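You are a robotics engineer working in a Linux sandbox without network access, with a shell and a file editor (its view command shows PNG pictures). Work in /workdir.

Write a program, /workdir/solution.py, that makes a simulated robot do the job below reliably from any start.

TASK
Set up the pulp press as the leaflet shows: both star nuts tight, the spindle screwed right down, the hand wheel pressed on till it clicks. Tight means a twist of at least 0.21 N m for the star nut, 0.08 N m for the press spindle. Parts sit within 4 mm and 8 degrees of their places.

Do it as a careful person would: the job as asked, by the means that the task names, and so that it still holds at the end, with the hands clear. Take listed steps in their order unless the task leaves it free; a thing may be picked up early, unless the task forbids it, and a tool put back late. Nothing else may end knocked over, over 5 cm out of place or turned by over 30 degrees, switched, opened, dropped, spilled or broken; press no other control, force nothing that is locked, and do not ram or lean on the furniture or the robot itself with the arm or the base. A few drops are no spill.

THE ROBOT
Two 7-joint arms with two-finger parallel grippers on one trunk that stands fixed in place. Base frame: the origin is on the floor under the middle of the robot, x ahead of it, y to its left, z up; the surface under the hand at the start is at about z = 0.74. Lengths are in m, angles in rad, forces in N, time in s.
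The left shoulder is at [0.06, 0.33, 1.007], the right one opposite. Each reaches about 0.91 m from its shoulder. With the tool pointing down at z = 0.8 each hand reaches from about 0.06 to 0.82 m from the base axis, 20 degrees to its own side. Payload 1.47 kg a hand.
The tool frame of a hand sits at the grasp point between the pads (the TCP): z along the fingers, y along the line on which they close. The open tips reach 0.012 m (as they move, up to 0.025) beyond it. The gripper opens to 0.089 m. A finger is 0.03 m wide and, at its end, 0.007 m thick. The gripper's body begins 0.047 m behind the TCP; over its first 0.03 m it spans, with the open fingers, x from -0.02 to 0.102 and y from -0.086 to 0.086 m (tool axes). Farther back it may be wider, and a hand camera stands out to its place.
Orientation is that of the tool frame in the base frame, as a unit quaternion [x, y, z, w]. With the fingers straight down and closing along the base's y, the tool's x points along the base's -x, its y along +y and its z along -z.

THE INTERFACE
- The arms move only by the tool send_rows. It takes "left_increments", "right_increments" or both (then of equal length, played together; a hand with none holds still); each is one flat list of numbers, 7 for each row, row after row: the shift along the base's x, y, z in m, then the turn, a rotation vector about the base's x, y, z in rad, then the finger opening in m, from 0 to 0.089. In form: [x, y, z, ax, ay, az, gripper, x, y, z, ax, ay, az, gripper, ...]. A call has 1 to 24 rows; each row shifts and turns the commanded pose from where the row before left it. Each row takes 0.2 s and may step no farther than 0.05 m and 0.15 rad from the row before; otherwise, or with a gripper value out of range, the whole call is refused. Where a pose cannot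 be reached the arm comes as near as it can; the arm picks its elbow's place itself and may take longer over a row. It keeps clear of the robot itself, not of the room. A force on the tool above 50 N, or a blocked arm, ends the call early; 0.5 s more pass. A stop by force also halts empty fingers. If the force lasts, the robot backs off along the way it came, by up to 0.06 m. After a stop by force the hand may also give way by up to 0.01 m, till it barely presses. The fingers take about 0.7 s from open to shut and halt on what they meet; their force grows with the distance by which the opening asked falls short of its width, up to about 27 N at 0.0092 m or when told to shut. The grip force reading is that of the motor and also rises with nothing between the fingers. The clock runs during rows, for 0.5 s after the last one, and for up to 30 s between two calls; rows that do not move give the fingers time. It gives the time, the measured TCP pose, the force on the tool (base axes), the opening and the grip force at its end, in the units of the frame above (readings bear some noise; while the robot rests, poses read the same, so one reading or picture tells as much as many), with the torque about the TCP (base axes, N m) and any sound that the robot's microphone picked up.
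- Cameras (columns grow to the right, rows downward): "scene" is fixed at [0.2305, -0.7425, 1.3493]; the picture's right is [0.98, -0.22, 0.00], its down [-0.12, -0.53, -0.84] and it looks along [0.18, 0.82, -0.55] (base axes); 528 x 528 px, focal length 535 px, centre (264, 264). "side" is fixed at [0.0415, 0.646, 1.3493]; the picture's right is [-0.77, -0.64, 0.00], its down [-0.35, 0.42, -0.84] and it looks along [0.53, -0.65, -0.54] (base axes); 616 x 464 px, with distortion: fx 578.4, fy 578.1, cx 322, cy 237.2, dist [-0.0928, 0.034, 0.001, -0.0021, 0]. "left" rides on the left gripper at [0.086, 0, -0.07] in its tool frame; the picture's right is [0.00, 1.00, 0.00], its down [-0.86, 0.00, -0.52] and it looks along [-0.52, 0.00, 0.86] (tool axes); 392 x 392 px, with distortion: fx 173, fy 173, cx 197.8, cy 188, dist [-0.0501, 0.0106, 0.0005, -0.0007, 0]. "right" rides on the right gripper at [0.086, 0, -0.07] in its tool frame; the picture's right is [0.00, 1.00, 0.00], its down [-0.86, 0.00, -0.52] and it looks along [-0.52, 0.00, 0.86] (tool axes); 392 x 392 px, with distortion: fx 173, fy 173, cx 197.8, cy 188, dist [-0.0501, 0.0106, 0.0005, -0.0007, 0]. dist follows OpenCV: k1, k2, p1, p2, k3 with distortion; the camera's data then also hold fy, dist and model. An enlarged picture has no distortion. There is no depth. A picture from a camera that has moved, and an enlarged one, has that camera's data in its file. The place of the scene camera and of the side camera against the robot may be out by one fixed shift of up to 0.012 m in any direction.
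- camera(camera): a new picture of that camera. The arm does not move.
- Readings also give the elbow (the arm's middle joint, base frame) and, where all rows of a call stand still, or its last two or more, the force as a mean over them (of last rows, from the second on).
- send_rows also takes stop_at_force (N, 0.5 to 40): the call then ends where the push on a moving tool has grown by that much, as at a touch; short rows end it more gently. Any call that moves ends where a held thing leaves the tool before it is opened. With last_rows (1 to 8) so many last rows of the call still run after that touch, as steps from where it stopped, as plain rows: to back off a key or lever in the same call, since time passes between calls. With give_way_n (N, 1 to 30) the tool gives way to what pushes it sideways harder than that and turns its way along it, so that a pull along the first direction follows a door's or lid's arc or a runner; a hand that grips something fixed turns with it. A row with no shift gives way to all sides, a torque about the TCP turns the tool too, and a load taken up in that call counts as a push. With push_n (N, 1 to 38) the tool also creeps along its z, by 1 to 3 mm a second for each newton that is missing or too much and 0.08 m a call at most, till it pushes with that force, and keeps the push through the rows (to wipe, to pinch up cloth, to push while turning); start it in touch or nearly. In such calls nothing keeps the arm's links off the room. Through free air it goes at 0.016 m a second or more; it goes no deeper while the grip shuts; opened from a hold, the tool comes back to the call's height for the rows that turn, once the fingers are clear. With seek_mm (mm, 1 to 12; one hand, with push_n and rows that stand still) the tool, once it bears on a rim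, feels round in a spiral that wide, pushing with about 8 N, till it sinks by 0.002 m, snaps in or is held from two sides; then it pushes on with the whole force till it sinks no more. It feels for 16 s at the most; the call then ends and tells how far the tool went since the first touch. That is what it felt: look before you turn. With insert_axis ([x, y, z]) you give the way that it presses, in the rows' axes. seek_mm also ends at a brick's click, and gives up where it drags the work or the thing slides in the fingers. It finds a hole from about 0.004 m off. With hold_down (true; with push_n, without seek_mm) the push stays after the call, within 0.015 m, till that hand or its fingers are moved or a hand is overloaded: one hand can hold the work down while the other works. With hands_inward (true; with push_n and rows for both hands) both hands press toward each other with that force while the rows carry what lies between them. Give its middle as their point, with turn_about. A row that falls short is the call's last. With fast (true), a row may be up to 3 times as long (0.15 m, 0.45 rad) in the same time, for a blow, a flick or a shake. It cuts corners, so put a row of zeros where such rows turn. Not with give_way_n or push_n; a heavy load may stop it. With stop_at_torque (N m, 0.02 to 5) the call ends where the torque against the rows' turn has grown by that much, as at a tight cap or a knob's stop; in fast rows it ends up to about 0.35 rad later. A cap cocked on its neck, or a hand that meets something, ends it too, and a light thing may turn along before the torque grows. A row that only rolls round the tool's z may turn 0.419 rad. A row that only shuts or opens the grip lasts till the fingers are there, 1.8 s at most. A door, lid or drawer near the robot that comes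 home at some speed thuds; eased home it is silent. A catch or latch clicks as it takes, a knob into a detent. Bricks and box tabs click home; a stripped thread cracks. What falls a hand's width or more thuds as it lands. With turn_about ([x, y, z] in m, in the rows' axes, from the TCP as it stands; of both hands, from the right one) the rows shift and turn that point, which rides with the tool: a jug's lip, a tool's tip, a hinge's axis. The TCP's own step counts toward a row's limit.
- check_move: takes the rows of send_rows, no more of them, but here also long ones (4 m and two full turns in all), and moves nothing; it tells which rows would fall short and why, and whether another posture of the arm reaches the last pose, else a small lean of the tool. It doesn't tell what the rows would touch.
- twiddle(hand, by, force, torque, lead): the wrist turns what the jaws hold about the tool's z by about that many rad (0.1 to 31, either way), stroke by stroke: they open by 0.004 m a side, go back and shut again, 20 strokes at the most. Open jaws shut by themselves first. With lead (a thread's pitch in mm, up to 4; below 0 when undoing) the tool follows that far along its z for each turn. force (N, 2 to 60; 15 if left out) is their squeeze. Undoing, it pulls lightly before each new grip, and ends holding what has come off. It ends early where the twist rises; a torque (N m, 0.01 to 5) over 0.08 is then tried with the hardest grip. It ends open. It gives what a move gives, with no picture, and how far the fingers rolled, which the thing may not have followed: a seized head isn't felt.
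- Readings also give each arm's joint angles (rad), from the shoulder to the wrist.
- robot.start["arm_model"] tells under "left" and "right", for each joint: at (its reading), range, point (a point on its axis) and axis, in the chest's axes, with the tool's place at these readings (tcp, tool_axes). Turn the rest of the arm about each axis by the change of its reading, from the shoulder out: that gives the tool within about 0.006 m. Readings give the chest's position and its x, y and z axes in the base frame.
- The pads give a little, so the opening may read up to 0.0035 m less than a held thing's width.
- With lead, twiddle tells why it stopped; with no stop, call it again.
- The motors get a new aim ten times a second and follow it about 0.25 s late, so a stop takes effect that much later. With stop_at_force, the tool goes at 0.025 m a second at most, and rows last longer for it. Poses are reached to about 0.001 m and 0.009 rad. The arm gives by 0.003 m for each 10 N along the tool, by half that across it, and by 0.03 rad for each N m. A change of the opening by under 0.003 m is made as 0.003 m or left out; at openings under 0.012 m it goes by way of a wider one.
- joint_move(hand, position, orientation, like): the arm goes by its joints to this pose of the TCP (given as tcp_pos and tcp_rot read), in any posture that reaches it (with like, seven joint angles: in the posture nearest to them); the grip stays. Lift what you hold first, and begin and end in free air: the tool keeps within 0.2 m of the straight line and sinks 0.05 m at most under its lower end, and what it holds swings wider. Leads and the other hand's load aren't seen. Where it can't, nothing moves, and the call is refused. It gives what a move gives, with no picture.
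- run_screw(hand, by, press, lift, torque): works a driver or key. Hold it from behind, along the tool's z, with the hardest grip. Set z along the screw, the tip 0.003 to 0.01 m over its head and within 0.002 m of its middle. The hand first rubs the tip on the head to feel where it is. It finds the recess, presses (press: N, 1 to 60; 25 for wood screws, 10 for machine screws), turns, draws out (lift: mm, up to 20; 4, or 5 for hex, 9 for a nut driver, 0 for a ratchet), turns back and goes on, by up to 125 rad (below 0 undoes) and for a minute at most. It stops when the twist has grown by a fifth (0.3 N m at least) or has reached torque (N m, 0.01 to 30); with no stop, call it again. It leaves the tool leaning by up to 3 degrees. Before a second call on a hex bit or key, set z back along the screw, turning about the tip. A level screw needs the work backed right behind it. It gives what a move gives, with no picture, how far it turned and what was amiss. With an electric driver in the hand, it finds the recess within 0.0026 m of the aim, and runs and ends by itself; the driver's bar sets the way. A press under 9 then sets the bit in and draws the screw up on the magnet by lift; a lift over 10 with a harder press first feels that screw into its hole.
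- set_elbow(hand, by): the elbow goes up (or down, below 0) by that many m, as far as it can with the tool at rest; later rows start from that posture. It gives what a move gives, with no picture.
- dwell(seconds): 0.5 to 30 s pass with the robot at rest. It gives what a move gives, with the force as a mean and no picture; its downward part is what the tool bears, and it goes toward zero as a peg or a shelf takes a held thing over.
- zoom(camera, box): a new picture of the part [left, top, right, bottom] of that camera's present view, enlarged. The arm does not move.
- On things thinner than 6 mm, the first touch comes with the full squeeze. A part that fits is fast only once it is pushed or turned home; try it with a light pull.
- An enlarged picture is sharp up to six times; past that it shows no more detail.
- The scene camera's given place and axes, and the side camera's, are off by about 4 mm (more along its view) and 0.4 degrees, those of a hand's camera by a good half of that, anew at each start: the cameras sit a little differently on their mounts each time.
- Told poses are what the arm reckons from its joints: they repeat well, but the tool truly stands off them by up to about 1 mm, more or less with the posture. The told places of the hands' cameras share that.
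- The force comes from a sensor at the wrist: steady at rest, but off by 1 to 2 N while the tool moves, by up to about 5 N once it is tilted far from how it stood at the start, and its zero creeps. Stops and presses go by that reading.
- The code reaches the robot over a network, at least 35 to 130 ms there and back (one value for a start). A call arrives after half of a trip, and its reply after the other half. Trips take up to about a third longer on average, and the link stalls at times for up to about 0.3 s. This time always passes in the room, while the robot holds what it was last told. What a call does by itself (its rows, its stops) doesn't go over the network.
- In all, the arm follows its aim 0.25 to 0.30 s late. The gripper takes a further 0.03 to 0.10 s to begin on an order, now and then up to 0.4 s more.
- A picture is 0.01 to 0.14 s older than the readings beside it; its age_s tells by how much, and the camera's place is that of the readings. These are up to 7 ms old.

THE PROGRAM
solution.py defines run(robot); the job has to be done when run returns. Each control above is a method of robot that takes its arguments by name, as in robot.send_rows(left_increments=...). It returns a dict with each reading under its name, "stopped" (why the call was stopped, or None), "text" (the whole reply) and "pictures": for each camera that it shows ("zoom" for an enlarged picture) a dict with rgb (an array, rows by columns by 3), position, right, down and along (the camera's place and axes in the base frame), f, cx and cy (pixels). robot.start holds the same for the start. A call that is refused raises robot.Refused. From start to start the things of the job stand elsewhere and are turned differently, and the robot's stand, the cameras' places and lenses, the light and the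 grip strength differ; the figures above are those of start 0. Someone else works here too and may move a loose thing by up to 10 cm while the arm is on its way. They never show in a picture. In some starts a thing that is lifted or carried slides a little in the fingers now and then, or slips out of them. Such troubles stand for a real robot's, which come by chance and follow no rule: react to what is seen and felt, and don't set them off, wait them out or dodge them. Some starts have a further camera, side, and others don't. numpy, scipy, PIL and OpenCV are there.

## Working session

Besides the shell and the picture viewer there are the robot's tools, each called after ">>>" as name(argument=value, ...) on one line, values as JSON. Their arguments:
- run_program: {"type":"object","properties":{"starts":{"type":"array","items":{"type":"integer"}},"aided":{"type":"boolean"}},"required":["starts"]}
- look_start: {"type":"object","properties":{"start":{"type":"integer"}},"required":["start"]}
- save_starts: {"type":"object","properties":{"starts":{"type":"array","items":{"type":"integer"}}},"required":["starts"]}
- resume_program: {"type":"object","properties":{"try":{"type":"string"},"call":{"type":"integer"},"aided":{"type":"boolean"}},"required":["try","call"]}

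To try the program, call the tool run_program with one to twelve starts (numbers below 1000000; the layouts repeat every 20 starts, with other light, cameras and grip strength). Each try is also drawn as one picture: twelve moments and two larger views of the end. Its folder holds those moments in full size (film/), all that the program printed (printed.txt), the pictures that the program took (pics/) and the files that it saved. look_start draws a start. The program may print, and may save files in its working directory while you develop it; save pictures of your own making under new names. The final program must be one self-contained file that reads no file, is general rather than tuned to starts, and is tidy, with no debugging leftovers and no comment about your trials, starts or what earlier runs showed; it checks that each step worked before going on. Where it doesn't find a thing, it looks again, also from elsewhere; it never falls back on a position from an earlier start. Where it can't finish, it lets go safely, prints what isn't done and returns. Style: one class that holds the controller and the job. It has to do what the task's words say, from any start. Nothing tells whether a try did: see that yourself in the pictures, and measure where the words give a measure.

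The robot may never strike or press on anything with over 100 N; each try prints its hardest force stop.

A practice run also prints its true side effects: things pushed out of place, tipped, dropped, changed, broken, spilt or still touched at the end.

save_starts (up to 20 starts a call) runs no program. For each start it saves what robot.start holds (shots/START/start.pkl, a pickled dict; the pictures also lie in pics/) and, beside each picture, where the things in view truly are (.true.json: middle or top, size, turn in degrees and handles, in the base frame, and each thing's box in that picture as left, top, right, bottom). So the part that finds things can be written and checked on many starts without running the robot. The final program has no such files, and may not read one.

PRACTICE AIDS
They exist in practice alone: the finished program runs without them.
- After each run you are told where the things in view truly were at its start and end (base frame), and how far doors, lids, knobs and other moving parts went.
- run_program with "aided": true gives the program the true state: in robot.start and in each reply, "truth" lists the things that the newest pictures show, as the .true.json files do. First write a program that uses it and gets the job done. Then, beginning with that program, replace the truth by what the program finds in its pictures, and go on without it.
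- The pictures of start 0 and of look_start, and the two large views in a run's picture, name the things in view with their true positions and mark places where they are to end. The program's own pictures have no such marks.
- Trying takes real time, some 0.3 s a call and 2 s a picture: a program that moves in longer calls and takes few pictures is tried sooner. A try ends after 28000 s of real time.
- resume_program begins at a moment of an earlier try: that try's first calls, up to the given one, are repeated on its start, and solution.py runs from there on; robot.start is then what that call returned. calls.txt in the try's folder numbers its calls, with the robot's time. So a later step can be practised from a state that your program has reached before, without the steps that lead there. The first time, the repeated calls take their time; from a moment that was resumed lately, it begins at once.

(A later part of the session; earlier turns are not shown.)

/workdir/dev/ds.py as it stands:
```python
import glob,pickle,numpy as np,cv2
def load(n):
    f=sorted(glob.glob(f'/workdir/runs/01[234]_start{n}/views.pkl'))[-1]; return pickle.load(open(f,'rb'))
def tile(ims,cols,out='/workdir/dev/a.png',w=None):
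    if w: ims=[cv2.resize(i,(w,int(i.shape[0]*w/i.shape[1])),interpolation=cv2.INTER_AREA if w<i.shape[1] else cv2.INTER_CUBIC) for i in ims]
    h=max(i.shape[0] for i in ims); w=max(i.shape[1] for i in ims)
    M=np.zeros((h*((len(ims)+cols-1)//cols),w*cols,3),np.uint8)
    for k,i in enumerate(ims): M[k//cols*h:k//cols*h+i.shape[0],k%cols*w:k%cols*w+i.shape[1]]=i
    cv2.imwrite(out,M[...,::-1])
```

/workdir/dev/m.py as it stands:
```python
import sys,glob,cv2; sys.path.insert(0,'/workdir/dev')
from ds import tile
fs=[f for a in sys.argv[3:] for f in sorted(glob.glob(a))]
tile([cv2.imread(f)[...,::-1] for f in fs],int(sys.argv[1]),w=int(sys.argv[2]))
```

```bash
cd /workdir; cat dev/tail.py; cat dev/off.py; cat dev/ed.py; cat dev/s.sh; ls runs; cat dev/o5.py
```

```text
import time, pickle, os
np.set_printoptions(precision=4, suppress=True, linewidth=200)
NAME={'press stand':'stand','catch cup':'cup','spouted pan':'pan','pulp basket':'basket','pressing plate':'plate','press column':'column','press beam':'beam','star nut':'nut','press spindle':'spindle','hand wheel':'wheel','peg board':'peg board'}
class Dev(PressJob):
    n=0; truth=[]; ncall=0
    def log(s,*a):
        open('log.txt','a').write(f"[{s.ncall} {s.now['time_s']:.0f}] "+' '.join(map(str,a))+'\n')
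    def call(s,control,**k):
        s.ncall+=1
        r=super().call(control,**k)
        if r.get('truth'): s.truth=r['truth']
        x=[l for l in r['text'].split('\n') if re.match('heard|stopped|note|warn',l) or 'reach' in l or 'short' in l or 'felt' in l]
        if x or r['stopped']: s.log('   ',control,{a:b for a,b in k.items() if 'incr' not in a and a not in('like','orientation','position')},re.sub('; the commanded.*|the force on the tool changed by as much as was asked','',str(x))[:200])
        return r
    def snap(s,hand,box):
        p=s.call('zoom',camera=hand,box=[float(e) for e in box])['pictures']['zoom']
        a=(hand,p['rgb'],s.camera_pose(p),p['f'],(p['cx'],p['cy']),s.tool(hand),s.width(hand))
        v=s.make_view(*a); v.rgb=p['rgb']; v.id=s.ncall
        with open('views.pkl','ab') as f: pickle.dump(dict(id=s.ncall,args=(a[0],cv2.imencode('.png',a[1])[1],*a[2:]),err=s.camera_error[hand],table=dict(s.table_colour),things=[(t.kind,t.pose,t.placed) for t in s.things],truth=s.truth),f)
        return v
    def off(s,it):
        c=apply(it.pose,{'stand':(0,-.029,.084),'rods':(0,-.029,.084),'pan':(0,-.015,.012),'spindle':(0,0,-.013),'cup':(0,0,.02),'basket':(0,0,.03),'plate':(0,0,.015),'column':(0,0,.043),'beam':(0,0,.0095),'nut':(0,0,.009),'wheel':(0,0,.008)}.get(it.kind,(0,0,.02)))
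        T=[t for t in s.truth if NAME.get(t['name'])==it.kind.replace('rods','stand')]
        if not T: return ''
        t=min(T,key=lambda t:norm(c-t['centre'])); return f"off {((c-t['centre'])*1000).round(1)} tilt {t['tilt']}"
    tag=''
    def fit(s,item,views,slack,*a,**k):
        r=super().fit(item,views,slack,*a,**k)
        if s.tag: s.fits.append((item,r,views))
        return r
    def traced(s,tag,f,*a):
        s.tag=tag; s.fits=[]
        try: return f(*a)
        finally:
            s.tag=''
            if s.fits:
                g,r,vs=max(s.fits,key=lambda x:x[1].quality); g0=s.fits[0][0] if tag in('load','seat','check') else g
                s.log(tag,r.kind,'q %.2f'%r.quality,r.pose[:3,3],'d',((r.pose-g0.pose)[:3,3]*1000).round(1),'rot',np.degrees(turn_between(g0.pose,r.pose)).round(1),s.off(r))
                for v in vs[:2]:
                    im=cv2.resize(v.rgb,None,fx=1.25,fy=1.25,interpolation=cv2.INTER_CUBIC)
                    for u in s.project(v,apply(r.pose,s.outline(r.shape,apply(inv(r.pose),s.eye(v)[:3,3]))[:,0])):
                        if abs(u).max()<1e4: cv2.circle(im,(int(u[0]*20-8),int(u[1]*20-8)),18,(255,0,255),-1,cv2.LINE_AA,4)
                    cv2.putText(im,f'{v.id} {tag} {r.kind} {r.quality:.2f}',(4,18),0,.6,(255,255,0),2)
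                    cv2.imwrite(f'f{v.id:04d}_{tag}_{r.kind}.jpg',im[...,::-1])
    def see_load(s,*a): return s.traced('load',super().see_load,*a)
    def see_seat(s,*a): return s.traced('seat',super().see_seat,*a)
    def check_seat(s,*a): return s.traced('check',super().check_seat,*a)
    def recheck(s,*a): return s.traced('look',super().recheck,*a)
    def take_stock(s,*a):
        super().take_stock(*a); s.log('cal',{h:(e*1000).round(1) for h,e in s.camera_error.items()})
        s.log('stock',[(t.kind,round(float(t.quality),2),t.pose[:3,3].round(3).tolist()) for t in s.things]); s.keep()
    def keep(s):
        pickle.dump({k:v for k,v in s.__dict__.items() if k in('opening','camera_error','table_colour','clutter','parked')}|dict(things=[(t.kind,t.pose,t.placed) for t in s.things],ncall=s.ncall,done=s.done,skip=s.done),open(f'state{s.ncall}.pkl','wb'))
    def pick(s,item,plan):
        d=lambda T:int(np.degrees(np.arccos(np.clip(-T[2,2],-1,1)))+.5)
        s.log('PICK',item.kind,plan.hand,'w',plan.width,'tilt',d(item.pose@inv(plan.held)),d(plan.seat@inv(plan.held)),'cost %.1f'%plan.cost,item.pose[:3,3],'->',plan.seat[:3,3])
        try: super().pick(item,plan)
        finally: s.log('  width',s.width(plan.hand))
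    def lower(s,plan,seat,entry,seek=False):
        r=super().lower(plan,seat,entry,seek); s.log('lower',r<.0035,'seek'*seek,'miss',((s.tool(plan.hand)@plan.held-seat)[:3,3]*1000).round(1),'F',s.now[plan.hand+'_force']); return r
    def stroke(s,hand,arc,*a):
        r=super().stroke(hand,arc,*a); s.log('stroke',hand,len(arc),'%.2f'%r[0],r[1],'z',s.tool(hand)[2,3],'F',s.now[hand+'_force'],'T',s.now[hand+'_wrist_torque'],'w',s.width(hand)); return r
    def twist(s,*a):
        r=super().twist(*a); s.tw.append(round(float(r),2)); return r
    def tighten(s,*a):
        s.tw=[]; r=super().tighten(*a); s.log('tighten',r,s.tw,s.width(a[0])); return r
    def recover(s):
        import sys; s.log('SETBACK',str(sys.exc_info()[1])[:90]); super().recover()
    done=0; skip=0
    def place(s,step):
        if s.skip>0: s.skip-=1; return True
        s.log('STEP',step.kind); s.keep(); r=super().place(step); s.done+=1; return r
    def prepare(s):
        f='/workdir/dev/resume.pkl'
        if s.now['time_s']>0:
            d=pickle.load(open(f,'rb')); s.things=[]
            for k,p,pl in d.pop('things'): t=thing(k,p); t.placed=pl; s.things.append(t)
            s.__dict__.update(d); return True
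        return super().prepare()

def run(robot):
    if not robot.start['pictures']:
        for h in HANDS: robot.start['pictures'][h]=robot.camera(camera=h)['pictures'][h]
    j=Dev(robot); t=time.time()
    try: j.work()
    finally: j.log('END real %.0f'%(time.time()-t))
# offline job rebuilt from a run's views.pkl
import sys,pickle,cv2,numpy as np
sys.path.insert(0,'/workdir/dev')
from core import *
np.set_printoptions(precision=3,suppress=True,linewidth=200)
def records(d):
    R=[]
    with open(f'/workdir/runs/{d}/views.pkl','rb') as f:
        while True:
            try: R.append(pickle.load(f))
            except EOFError: return R
def job(R,at=None):
    j=PressJob.__new__(PressJob); r=[x for x in R if at is None or x['id']<=at][-1]
    j.camera_error={h:np.zeros(6) for h in HANDS}
    for x in R:
        if x['id']>78: j.camera_error[x['args'][0]]=x['err']
    j.table_colour=R[-1]['table']; j.ghosts=[]; j.things=[]
    for k,p,pl in r['things']: t=thing(k,p); t.placed=pl; j.things.append(t)
    return j
def view(j,r):
    a=r['args']; rgb=cv2.imdecode(a[1],1); v=j.make_view(a[0],rgb,*a[2:]); v.rgb=rgb; v.id=r['id']; return v
def draw(j,v,items,s=1.0):
    im=cv2.resize(v.rgb,None,fx=s,fy=s,interpolation=cv2.INTER_CUBIC)
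    for r in items:
        for u in j.project(v,apply(r.pose,j.outline(r.shape,apply(inv(r.pose),j.eye(v)[:3,3]))[:,0])):
            if abs(u).max()<1e4: cv2.circle(im,(int(u[0]*16*s-8),int(u[1]*16*s-8)),12,(255,0,255),-1,cv2.LINE_AA,4)
    return im
def edit(p,*pairs):
    p='/workdir/'+p; s=open(p).read()
    for a,b in zip(pairs[::2],pairs[1::2]):
        assert s.count(a)==1,(s.count(a),a[:80]); s=s.replace(a,b)
    open(p,'w').write(s)
def swap(p,name,text):
    import re
    p='/workdir/'+p; s=open(p).read()
    m=re.search(r'(    @staticmethod\n)?    def %s\(.*?(?=\n\n    (def |@|# ---)|\n*\Z)'%name,s,re.S); assert m,name
    text=text.strip('\n')
    s=s[:m.start()]+text+s[m.end():] if text else s[:m.start()-2]+s[m.end():]
    open(p,'w').write(s)
#!/bin/bash
# setbacks with context
for d in runs/$1_start*; do echo "== $d $(tail -1 $d/log.txt)"; grep -B${2:-2} SETBACK $d/log.txt | cut -c1-${3:-170}; done
002_start0
003_start0
004_start0
005_start0
006_start0
007_start0
008_start0
009_start0
010_start0
011_start0
012_start1
012_start6
013_start0
013_start10
013_start11
013_start13
013_start14
013_start2
013_start3
013_start4
013_start5
013_start7
013_start8
013_start9
014_start12
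014_start15
014_start16
014_start17
014_start18
014_start19
015_start0
015_start3
015_start4
015_start9
016_start3
017_start3
018_start0
018_start1
018_start2
018_start3
018_start4
018_start5
019_start10
019_start11
019_start12
019_start13
019_start14
019_start15
019_start16
019_start17
019_start6
019_start7
019_start8
019_start9
020_start10
020_start11
020_start12
020_start6
020_start7
020_start8
020_start9
021_start11
022_start10
from off import *
import resource,time
m=lambda:resource.getrusage(resource.RUSAGE_SELF).ru_maxrss//1024
print('import',m())
R=[r for r in records('018_start1') if r['id']<=90]; j=job(R,90); print(m()); V=[view(j,r) for r in R if r['id']<=78]; print('views',m(),V[0].image.shape,V[0].ridges.shape,V[0].ridges.dtype,V[0].colour.dtype)
j.things=[]; t=time.time(); j.things=j.find('stand',V[:16],*WORK_AREA); print('stand',m(),time.time()-t)
for k,c in STOCK.items(): j.things+=j.find(k,V,*WORK_AREA,c); print(k,m(),round(time.time()-t),end='; ')
j.map_clutter(V); print('clutter',m(),time.time()-t,[x.dtype for x in V[0].tints.values()][:1])
```

View /workdir/start0/pics/000_scene.png

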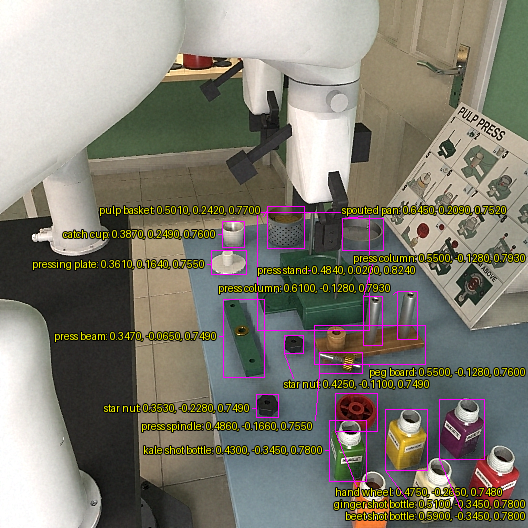

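```bash
cd /workdir; dev/s.sh 020 3 200 | head -150; cat runs/021_start11/log.txt | tail -20
```

```text
== runs/020_start10 [1054 1637] END real 2189
[195 292] look column q 0.77 [ 0.4656 -0.1438  0.75  ] d [-0.9  0.2  0. ] rot [ 0.  0. -0.] off [0.6 1.2 0. ] tilt 0
[200 300]     send_rows {} ['stopped in row 5 (right hand): the held thing left the tool
[200 300]   width 0.0125
[200 300] SETBACK the right hand did not get there (stopped in row 5 (right hand): the held thing left the t
--
[272 408] look beam q 0.85 [ 0.2382 -0.0244  0.74  ] d [-1.1  2.   0. ] rot [ 0.   0.  -0.2] off [ 0.2 -0.4  0.5] tilt 0
[274 412]     send_rows {'stop_at_force': 10} ["stopped in row 10 (left hand): 
[274 412]   width 0.0435
[274 412] SETBACK the left hand did not get there (stopped in row 10 (left hand): the force on the tool chan
--
[324 485]     send_rows {'stop_at_force': 7} ["stopped in row 11 (left hand): 
[324 485] lower False  miss [ 0.6 -0.4 10.5] F [1.3, -1.6, -4.5]
[332 494] check beam q 0.93 [0.4325 0.0711 0.8865] d [ 0.5 -0.7 10.5] rot [ 0.2 -4.8  0. ] off [-0.3  0.1  1. ] tilt 5
[332 494] SETBACK the beam does not sit as it should
--
[362 528]     send_rows {'stop_at_force': 7} ["stopped in row 11 (left hand): 
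[362 528] lower False  miss [-0.2 -0.9 10.8] F [0.1, -1.7, -2.3]
[370 536] check beam q 0.91 [0.4312 0.0723 0.8863] d [-0.8 -1.  10.3] rot [-0.9  4.8 -0.1] off [-0.  -0.6  0.7] tilt 5
[370 536] SETBACK the beam does not sit as it should
--
[400 569]     send_rows {'stop_at_force': 7} ["stopped in row 11 (left hand): 
[400 569] lower False  miss [-0.5 -0.9 12.4] F [-1.5, -2.6, -1.5]
[408 578] check beam q 0.39 [0.4329 0.0736 0.8787] d [0.8 0.2 2.7] rot [ 0.5 -2.4 -0.6] off [ 0.5  0.5 -8.8] tilt 5
[408 578] SETBACK the beam does not sit as it should
--
[694 1004]   width 0.0276
[700 1017] load spindle q 0.69 [0.4316 0.073  0.9718] d [0.3 1.1 0.1] rot [-0.2  0.1 -0. ] off [0.6 1.  4.8] tilt 1
[701 1017] seat beam q 0.25 [0.4312 0.0726 0.876 ] d [-0.2  1.7  0. ] rot [0. 0. 0.] off [-0.8  0.6  0.5] tilt 0
[701 1017] SETBACK the beam is not where it was
--
[731 1068]   width 0.0272
[737 1079] load spindle q 0.77 [0.4315 0.0705 0.9651] d [ 0.4 -0.3 -5.5] rot [-3.8 -0.4 -0. ] off [ 0.6 -1.3 -4.8] tilt 1
[738 1079] seat beam q 0.25 [0.4312 0.0725 0.876 ] d [-0.2  1.6  0. ] rot [0. 0. 0.] off [-0.8  0.5  0.5] tilt 0
[738 1079] SETBACK the beam is not where it was
--
[768 1129]   width 0.0276
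[774 1141] load spindle q 0.73 [0.4315 0.073  0.9714] d [0.1 1.5 0. ] rot [-0.3 -0.   0. ] off [0.5 0.9 1.4] tilt 1
[775 1141] seat beam q 0.26 [0.4312 0.0726 0.876 ] d [-0.2  1.7  0. ] rot [0. 0. 0.] off [-0.8  0.6  0.5] tilt 0
[775 1141] SETBACK the beam is not where it was
--
[805 1192]   width 0.0272
[811 1204] load spindle q 0.84 [0.4321 0.0727 0.9703] d [ 0.3  1.1 -0.1] rot [-0.3  0.1  0. ] off [0.1 1.5 0.3] tilt 2
[812 1204] seat beam q 0.29 [0.4312 0.0724 0.876 ] d [-0.2  1.5  0. ] rot [ 0.  0. -0.] off [-0.8  0.4  0.5] tilt 0
[812 1204] SETBACK the beam is not where it was
--
[842 1255]   width 0.0272
[848 1267] load spindle q 0.73 [0.4313 0.072  0.9707] d [0.3 0.8 0. ] rot [-0.2  0.   0. ] off [0.2 1.  0.7] tilt 1
[849 1267] seat beam q 0.25 [0.4312 0.0725 0.876 ] d [-0.2  1.6  0. ] rot [ 0.  0. -0.] off [-0.8  0.5  0.5] tilt 0
[849 1267] SETBACK the beam is not where it was
--
[879 1320]   width 0.0272
[885 1332] load spindle q 0.76 [0.4307 0.0715 0.9677] d [ 0.3  0.7 -3.4] rot [-3.3 -0.4  0. ] off [ 0.7 -0.2 -1.3] tilt 1
[886 1332] seat beam q 0.29 [0.4312 0.0724 0.876 ] d [-0.2  1.5  0. ] rot [0. 0. 0.] off [-0.8  0.4  0.5] tilt 0
[886 1332] SETBACK the beam is not where it was
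== runs/020_start11 [504 700] END real 942
[267 420]     send_rows {'stop_at_force': 7} ["stopped in row 10 (right hand): 
[267 420] lower False  miss [ 0.6 -0.8 16.8] F [0.5, 0.3, -1.4]
[275 429] check beam q 0.41 [ 0.4834 -0.0805  0.8801] d [2.  0.4 4.1] rot [-0.9  0.7  0. ] off [  0.6   0.7 -11.4] tilt 0
[275 429] SETBACK the beam does not sit as it should
[285 441] look beam q 0.32 [ 0.4828 -0.0803  0.8801] d [-0.7  0.2  0. ] rot [ 0.  -0.   0.3] off [ -0.1   0.8 -11.4] tilt 0
[294 454] look beam q 0.45 [ 0.4834 -0.0807  0.8801] d [-0.1 -0.2  0. ] rot [ 0.   0.  -0.1] off [  0.5   0.5 -11.4] tilt 0
[294 454] SETBACK the beam is not where it seemed to be
[335 496] SETBACK the beam is not to be seen
[377 544] SETBACK the beam is not to be seen
[419 597] SETBACK the beam is not to be seen
[461 643] SETBACK the beam is not to be seen
[503 694] SETBACK the beam is not to be seen
== runs/020_start12 [704 1165] END real 1761
[78 102] PICK cup left w 0.0473 tilt 17 17 cost 1.6 [0.2346 0.2555 0.74  ] -> [ 0.3521 -0.0068  0.745 ]
[84 141] look cup q 0.81 [0.2354 0.2552 0.74  ] d [0. 0. 0.] rot [0. 0. 0.] off [ 0.4 -0.8  0. ] tilt 0
[88 147]   width 0.0409
[88 147] SETBACK the left hand does not hold the part
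== runs/020_start6 [1027 1642] END real 2431
[302 463]     send_rows {'stop_at_force': 7} ["stopped in row 12 (left hand): 
[302 463] lower False  miss [ 0.2 -0.1  9.7] F [0.1, -0.3, -1.1]
[310 472] check beam q 0.90 [ 0.6969 -0.0025  0.8857] d [ 0.8 -0.1  9.7] rot [ 1.6 -4.5 -0.3] off [0.1 0.2 0.2] tilt 5
[310 472] SETBACK the beam does not sit as it should
--
[996 1596]     send_rows {'stop_at_force': 7} ["stopped in row 7 (right hand): 
[996 1596] lower True  miss [ 0.  -0.1  1.1] F [-0.1, -0.5, 0.1]
[1004 1605] check wheel q 0.89 [ 0.6978 -0.0021  0.9215] d [ 0.6 -0.   1.5] rot [ 0.4 -0.1  0. ] off [ 0.8 -1.2  1.5] tilt 0
[1015 1624] SETBACK the hand wheel did not click
== runs/020_start7 [870 1432] END real 1916
[134 209] PICK basket left w 0.0797 tilt 0 0 cost 0.1 [0.4748 0.2545 0.74  ] -> [0.5801 0.0782 0.794 ]
[139 216] look basket q 0.09 [0.4751 0.2547 0.74  ] d [0.3 0.2 0. ] rot [ 0.  0. -0.] off [20.1 47.7  0. ] tilt 0
[139 216]   width 0.0889
[139 216] SETBACK the basket has moved
--
[199 296] look plate q 0.92 [0.3573 0.2006 0.74  ] d [0. 0. 0.] rot [0. 0. 0.] off [-0.7  0.6  0. ] tilt 0
[204 304]   width 0.0217
[205 306]     send_rows {} ['heard: thud', 'stopped in row 6 (left hand): the held thing left the tool
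[205 306] SETBACK the left hand did not get there (stopped in row 6 (left hand): the held thing left the too
--
[609 964]   width 0.0274
[615 977] load spindle q 0.97 [0.5805 0.0794 0.9665] d [ 0.   0.9 -5.1] rot [-1.9  0.1  0. ] off [ 0.4  1.8 -4.5] tilt 3
[616 977] seat beam q 0.29 [0.5799 0.0788 0.876 ] d [-0.5  0.   0. ] rot [0.  0.  0.3] off [-0.1 -1.2  0.5] tilt 0
[616 977] SETBACK the beam is not where it was
--
[648 1033]   width 0.0274
[654 1046] load spindle q 0.99 [0.5815 0.0813 0.9668] d [-0.   2.1 -4.6] rot [-0.3 -0.   0. ] off [ 0.4  1.2 -4.2] tilt 0
[655 1046] seat beam q 0.23 [0.5798 0.0788 0.876 ] d [-0.7  0.   0. ] rot [0.  0.  0.3] off [-0.2 -1.2  0.5] tilt 0
[655 1046] SETBACK the beam is not where it was
--
[687 1103]   width 0.0274
[693 1117] load spindle q 0.96 [0.581  0.0805 0.9689] d [-0.   1.  -2.2] rot [-2.2  0.1 -0. ] off [-0.  -0.  -2.1] tilt 1
[694 1117] seat beam q 0.31 [0.5797 0.0788 0.876 ] d [-0.7  0.   0. ] rot [0.  0.  0.3] off [-0.3 -1.2  0.5] tilt 0
[694 1117] SETBACK the beam is not where it was
--
[726 1173]   width 0.0274
[732 1187] load spindle q 0.92 [0.5798 0.0779 0.9654] d [ 0.1 -0.6 -5.8] rot [-3.2  0.1 -0. ] off [-0.1  1.3 -5.6] tilt 4
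[733 1187] seat beam q 0.29 [0.58   0.0788 0.876 ] d [-0.4  0.   0. ] rot [0.  0.  0.4] off [ 0.  -1.2  0.5] tilt 0
[733 1187] SETBACK the beam is not where it was
--
[775 1261] lower False  miss [-0.3 -0.2 17.9] F [-0.7, -0.4, -1.0]
[779 1264] load spindle q 1.00 [0.5802 0.0787 0.9714] d [ 0.  -0.   0.2] rot [-0.1  0.   0. ] off [ 0.2  2.7 -1.6] tilt 3
[780 1264] seat beam q 0.32 [0.5796 0.0788 0.876 ] d [-0.8  0.   0. ] rot [0.  0.  0.3] off [-0.4 -1.2  0.5] tilt 0
[780 1264] SETBACK the beam is not where it was
--
[812 1324]   width 0.0274
[818 1337] load spindle q 0.77 [0.58   0.079  0.9708] d [0.1 1.4 0. ] rot [-0.3  0.  -0. ] off [ 0.1  3.  -1.2] tilt 5
[819 1337] seat beam q 0.32 [0.5799 0.0788 0.876 ] d [-0.6  0.   0. ] rot [0.  0.  0.3] off [-0.1 -1.2  0.5] tilt 0
[819 1337] SETBACK the beam is not where it was
--
[851 1394]   width 0.0274
[857 1407] load spindle q 0.98 [0.5813 0.079  0.9689] d [ 0.1  1.  -2.5] rot [-1.7  0.1  0. ] off [ 0.2  0.6 -1.1] tilt 0
[858 1407] seat beam q 0.34 [0.5796 0.0788 0.876 ] d [-0.8  0.   0. ] rot [0.  0.  0.3] off [-0.4 -1.2  0.5] tilt 0
[858 1407] SETBACK the beam is not where it was
== runs/020_start8 [630 1041] END real 1530
[106 170] PICK pan left w 0.0047 tilt 9 9 cost 0.6 [0.5773 0.2134 0.74  ] -> [0.5453 0.0163 0.79  ]
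[111 177] look pan q 0.86 [0.5773 0.214  0.74  ] d [-1.   1.1  0. ] rot [ 0.   0.  -0.8] off [-0.9  1.   0. ] tilt 0
[115 183]   width 0.0
[115 183] SETBACK the left hand does not hold the part
--
[549 880] lower True  miss [ 0.1  0.4 -3.8] F [0.5, 0.0, -0.3]
[557 890] check spindle q 0.45 [0.5456 0.0158 0.9178] d [ 0.1  0.7 -3.2] rot [-0.7  0.2  0. ] off [ -0.4  -1.3 -11.2] tilt 180
[567 911] stroke left 62 5.33 False z 0.9397 F [1.0, 1.6, 5.1] T [0.04, -0.03, 0.02] w 0.0112
[567 911] SETBACK the spindle is not between the fingers
[577 932] stroke left 62 5.33 False z 0.9392 F [0.1, 1.0, 4.7] T [-0.05, 0.16, 0.02] w 0.0112
[577 932] SETBACK the spindle is not between the fingers
[587 953] stroke left 62 5.33 False z 0.9394 F [0.1, 1.3, 5.0] T [-0.03, 0.07, 0.02] w 0.0112
[587 953] SETBACK the spindle is not between the fingers
[597 974] stroke left 62 5.33 False z 0.9399 F [-1.2, 2.1, 7.3] T [-0.02, 0.1, 0.01] w 0.0108
[597 974] SETBACK the spindle is not between the fingers
[607 995] stroke left 62 5.33 False z 0.9399 F [1.7, 1.3, 4.4] T [-0.03, -0.05, -0.01] w 0.0108
[607 995] SETBACK the spindle is not between the fingers
[617 1015] stroke left 62 5.33 False z 0.9391 F [0.9, 1.2, 4.6] T [-0.02, 0.14, 0.0] w 0.0108
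[617 1015] SETBACK the spindle is not between the fingers
[627 1035] stroke left 62 5.33 False z 0.9393 F [0.6, 1.6, 4.3] T [-0.08, 0.05, 0.02] w 0.0108
[627 1035] SETBACK the spindle is not between the fingerscat: runs/021_start11/log.txt: No such file or directory
```

```bash
cd /workdir; grep -h -B1 -A1 "lower False" runs/018_start*/log.txt runs/020_start*/log.txt | grep -v send_rows | grep -v '^--' | cut -c1-130 | grep -A1 "lower False" | grep -v '^--' | head -50; grep -n "spindle" runs/020_start8/log.txt | cut -c1-200 | head -12; grep -B8 "does not hold" runs/020_start12/log.txt runs/020_start8/log.txt | cut -c1-220; grep -A4 "does not hold" runs/020_start12/log.txt runs/020_start8/log.txt | cut -c1-220
```

```text
[181 270] lower False  miss [0.6 0.  4.2] F [0.5, 0.0, -1.4]
[185 274] load basket q 0.92 [0.5141 0.0184 0.8538] d [-0.7 -1.2  0.1] rot [-2.7  1.9 -0. ] off [-0.1  0.6  0.7] tilt 3
[214 328] lower False  miss [ 0.7 -0.7 19.3] F [0.3, -0.1, 0.4]
[218 331] load plate q 0.82 [0.513  0.0199 0.8941] d [-0.  -0.  -0.2] rot [-0.4 -0.1  0. ] off [ 0.   0.  -0.9] tilt 0
[183 265] lower False  miss [ 1.  -0.6  5.5] F [0.2, 0.0, -1.3]
[187 268] load basket q 0.97 [0.4653 0.0746 0.8545] d [-0.8  0.9  0.6] rot [ 2.6  2.  -0. ] off [ 0.4 -0.8  0.4] tilt 4
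[243 357] lower False  miss [ 1.1  0.  10. ] F [2.1, -0.4, -1.4]
[247 360] load beam q 0.79 [0.4163 0.0627 0.9371] d [ 0.1  0.2 -0.6] rot [-4.  -0.4 -0.2] off [ 0.2  0.3 -0.4] tilt 4
[254 370] lower False seek miss [ 1.3 -0.3 15.6] F [0.2, 0.0, -1.7]
[258 374] load beam q 0.95 [0.416  0.0632 0.9387] d [-0.2 -0.3  0.7] rot [ 0.2 -0.1 -0. ] off [0.  0.2 0.2] tilt 0
[297 434] lower False  miss [ 0.1 -1.  31.6] F [0.3, 0.2, -1.6]
[301 437] load beam q 0.85 [0.4165 0.0626 0.9386] d [0.2 0.  0.5] rot [0.1 0.1 0.1] off [0.5 0.6 0.1] tilt 0
[441 631] lower False  miss [0.3 0.4 6.4] F [0.1, 1.1, 0.2]
[445 634] load nut q 1.00 [0.4579 0.1408 0.9395] d [ 0.1  0.5 -0.3] rot [0.7 0.1 0. ] off [-0.   2.7 -1.5] tilt 1
[286 418] lower False  miss [ 0.2 -0.8  9.5] F [-0.6, 0.0, 0.8]
[290 422] load nut q 0.97 [0.416  0.0915 0.9376] d [ 0.1  1.4 -2. ] rot [-0.4  0.1  0. ] off [-1.   0.6 -0.4] tilt 1
[324 485] lower False  miss [ 0.6 -0.4 10.5] F [1.3, -1.6, -4.5]
[332 494] check beam q 0.93 [0.4325 0.0711 0.8865] d [ 0.5 -0.7 10.5] rot [ 0.2 -4.8  0. ] off [-0.3  0.1  1. ] tilt 5
[362 528] lower False  miss [-0.2 -0.9 10.8] F [0.1, -1.7, -2.3]
[370 536] check beam q 0.91 [0.4312 0.0723 0.8863] d [-0.8 -1.  10.3] rot [-0.9  4.8 -0.1] off [-0.  -0.6  0.7] tilt 5
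[400 569] lower False  miss [-0.5 -0.9 12.4] F [-1.5, -2.6, -1.5]
[408 578] check beam q 0.39 [0.4329 0.0736 0.8787] d [0.8 0.2 2.7] rot [ 0.5 -2.4 -0.6] off [ 0.5  0.5 -8.8] tilt 5
[267 420] lower False  miss [ 0.6 -0.8 16.8] F [0.5, 0.3, -1.4]
[275 429] check beam q 0.41 [ 0.4834 -0.0805  0.8801] d [2.  0.4 4.1] rot [-0.9  0.7  0. ] off [  0.6   0.7 -11.4] tilt 0
[302 463] lower False  miss [ 0.2 -0.1  9.7] F [0.1, -0.3, -1.1]
[310 472] check beam q 0.90 [ 0.6969 -0.0025  0.8857] d [ 0.8 -0.1  9.7] rot [ 1.6 -4.5 -0.3] off [0.1 0.2 0.2] tilt 5
[352 527] lower False  miss [ 0.3 -0.9  5.2] F [-0.2, 0.2, -0.5]
[356 530] load nut q 1.00 [0.5772 0.0045 0.9397] d [ 0.1 -0.   0.4] rot [-0.4  0.1  0. ] off [-0.8 -2.5 -1.3] tilt 0
[462 696] lower False  miss [0.2 0.9 6. ] F [-0.7, 1.0, -0.2]
[466 699] load nut q 1.00 [0.5812 0.1509 0.9393] d [-0.1 -0.1  0. ] rot [ 0. -0. -0.] off [ 0.1  2.9 -1.7] tilt 1
[775 1261] lower False  miss [-0.3 -0.2 17.9] F [-0.7, -0.4, -1.0]
[779 1264] load spindle q 1.00 [0.5802 0.0787 0.9714] d [ 0.  -0.   0.2] rot [-0.1  0.   0. ] off [ 0.2  2.7 -1.6] tilt 3
2:[78 98] stock [('stand', 0.63, [0.545, 0.016, 0.74]), ('basket', 0.81, [0.405, 0.238, 0.74]), ('wheel', 0.84, [0.359, -0.224, 0.74]), ('pan', 0.82, [0.577, 0.213, 0.74]), ('plate', 0.81, [0.284, 0.1
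110:[518 807] STEP spindle
111:[529 825] look spindle q 0.64 [ 0.5077 -0.0962  0.755 ] d [0.3 1.3 0.5] rot [ 6.9 -0.   0.9] off [-0.  24.8 -1.2] tilt 93
112:[529 825] PICK spindle right w 0.0276 tilt 25 61 cost 7.8 [ 0.5077 -0.0962  0.755 ] -> [0.546  0.0172 0.921 ]
114:[545 874] load spindle q 0.82 [0.5456 0.017  0.9711] d [-0.8 -0.5 -0.3] rot [-0. -0.  0.] off [ -0.3  -2.  -25.9] tilt 178
117:[557 890] check spindle q 0.45 [0.5456 0.0158 0.9178] d [ 0.1  0.7 -3.2] rot [-0.7  0.2  0. ] off [ -0.4  -1.3 -11.2] tilt 180
119:[567 911] SETBACK the spindle is not between the fingers
121:[577 932] SETBACK the spindle is not between the fingers
123:[587 953] SETBACK the spindle is not between the fingers
125:[597 974] SETBACK the spindle is not between the fingers
127:[607 995] SETBACK the spindle is not between the fingers
129:[617 1015] SETBACK the spindle is not between the fingers
runs/020_start12/log.txt-[78 102] cal {'left': array([ 0.4,  0. ,  3.1, -3.1, -1.3, -0.8]), 'right': array([-1.2, -0.8, -4.6, -1.1, -2.5, -0.9])}
runs/020_start12/log.txt-[78 102] stock [('stand', 0.66, [0.438, -0.007, 0.74]), ('basket', 0.69, [0.355, 0.221, 0.74]), ('wheel', 0.57, [0.232, -0.253, 0.74]), ('pan', 0.77, [0.553, 0.197, 0.74]), ('plate', 0.67, [0.25,
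runs/020_start12/log.txt-[78 102] STEP cup
runs/020_start12/log.txt-[78 102] PICK cup left w 0.0473 tilt 17 17 cost 1.6 [0.2346 0.2555 0.74  ] -> [ 0.3521 -0.0068  0.745 ]
runs/020_start12/log.txt-[84 141] look cup q 0.81 [0.2354 0.2552 0.74  ] d [0. 0. 0.] rot [0. 0. 0.] off [ 0.4 -0.8  0. ] tilt 0
runs/020_start12/log.txt-[88 147]   width 0.0409
runs/020_start12/log.txt:[88 147] SETBACK the left hand does not hold the part
--
runs/020_start8/log.txt-[95 153] seat stand q 0.86 [0.5455 0.0178 0.74  ] d [0.2 1.5 0. ] rot [ 0.   0.  -0.1] off [0.1 0.5 0. ] tilt 0
runs/020_start8/log.txt-[98 161]     send_rows {'stop_at_force': 7} ["stopped in row 19 (left hand): 
runs/020_start8/log.txt-[98 161] lower True  miss [ 0.5 -0.2  0.3] F [0.4, 0.8, 0.8]
runs/020_start8/log.txt-[106 170] check cup q 0.85 [0.462  0.0341 0.7448] d [ 0.5 -0.6 -0.2] rot [ 0.1  0.4 -0. ] off [-0.9  0.  -0.2] tilt 0
runs/020_start8/log.txt-[106 170] STEP pan
runs/020_start8/log.txt-[106 170] PICK pan left w 0.0047 tilt 9 9 cost 0.6 [0.5773 0.2134 0.74  ] -> [0.5453 0.0163 0.79  ]
runs/020_start8/log.txt-[111 177] look pan q 0.86 [0.5773 0.214  0.74  ] d [-1.   1.1  0. ] rot [ 0.   0.  -0.8] off [-0.9  1.   0. ] tilt 0
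runs/020_start8/log.txt-[115 183]   width 0.0
runs/020_start8/log.txt:[115 183] SETBACK the left hand does not hold the part
runs/020_start12/log.txt:[88 147] SETBACK the left hand does not hold the part
runs/020_start12/log.txt-[98 160] look cup q 0.03 [0.2374 0.2522 0.74  ] d [ 2. -3.  0.] rot [ 0.  0. -0.] off [-39.6  25.2   0. ] tilt 0
runs/020_start12/log.txt-[107 172] look cup q 0.75 [0.2764 0.2277 0.74  ] d [-0.   0.5  0. ] rot [0. 0. 0.] off [-0.6  0.7  0. ] tilt 0
runs/020_start12/log.txt-[116 186] look cup q 0.84 [0.2766 0.2276 0.74  ] d [0.7 0.4 0. ] rot [ 0.  0. -0.] off [-0.4  0.6  0. ] tilt 0
runs/020_start12/log.txt-[116 186] PICK cup left w 0.0473 tilt 9 9 cost 1.0 [0.2766 0.2276 0.74  ] -> [ 0.3521 -0.0068  0.745 ]
--
runs/020_start8/log.txt:[115 183] SETBACK the left hand does not hold the part
runs/020_start8/log.txt-[125 197] look pan q 0.02 [0.5773 0.2152 0.74  ] d [0.  1.2 0. ] rot [0.  0.  0.4] off [ 65.  -14.8   0. ] tilt 0
runs/020_start8/log.txt-[134 210] look pan q 0.85 [0.5094 0.2308 0.74  ] d [-0.9 -0.2  0. ] rot [ 0.   0.  -0.1] off [0.  0.4 0. ] tilt 0
runs/020_start8/log.txt-[143 224] look pan q 0.90 [0.5093 0.2307 0.74  ] d [0. 0. 0.] rot [0. 0. 0.] off [-0.5  0.4  0. ] tilt 0
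runs/020_start8/log.txt-[143 224] PICK pan left w 0.0047 tilt 0 0 cost 0.2 [0.5093 0.2307 0.74  ] -> [0.5453 0.0163 0.79  ]
```

```bash
cd /workdir; python dev/m.py 4 400 "runs/020_start8/f05*spindle.jpg" "runs/020_start8/f054*beam.jpg"; ls runs/020_start8/f05*
```

```text
runs/020_start8/f0524_look_spindle.jpg
runs/020_start8/f0529_look_spindle.jpg
runs/020_start8/f0545_load_spindle.jpg
runs/020_start8/f0546_seat_beam.jpg
runs/020_start8/f0552_check_spindle.jpg
runs/020_start8/f0557_check_spindle.jpg
```

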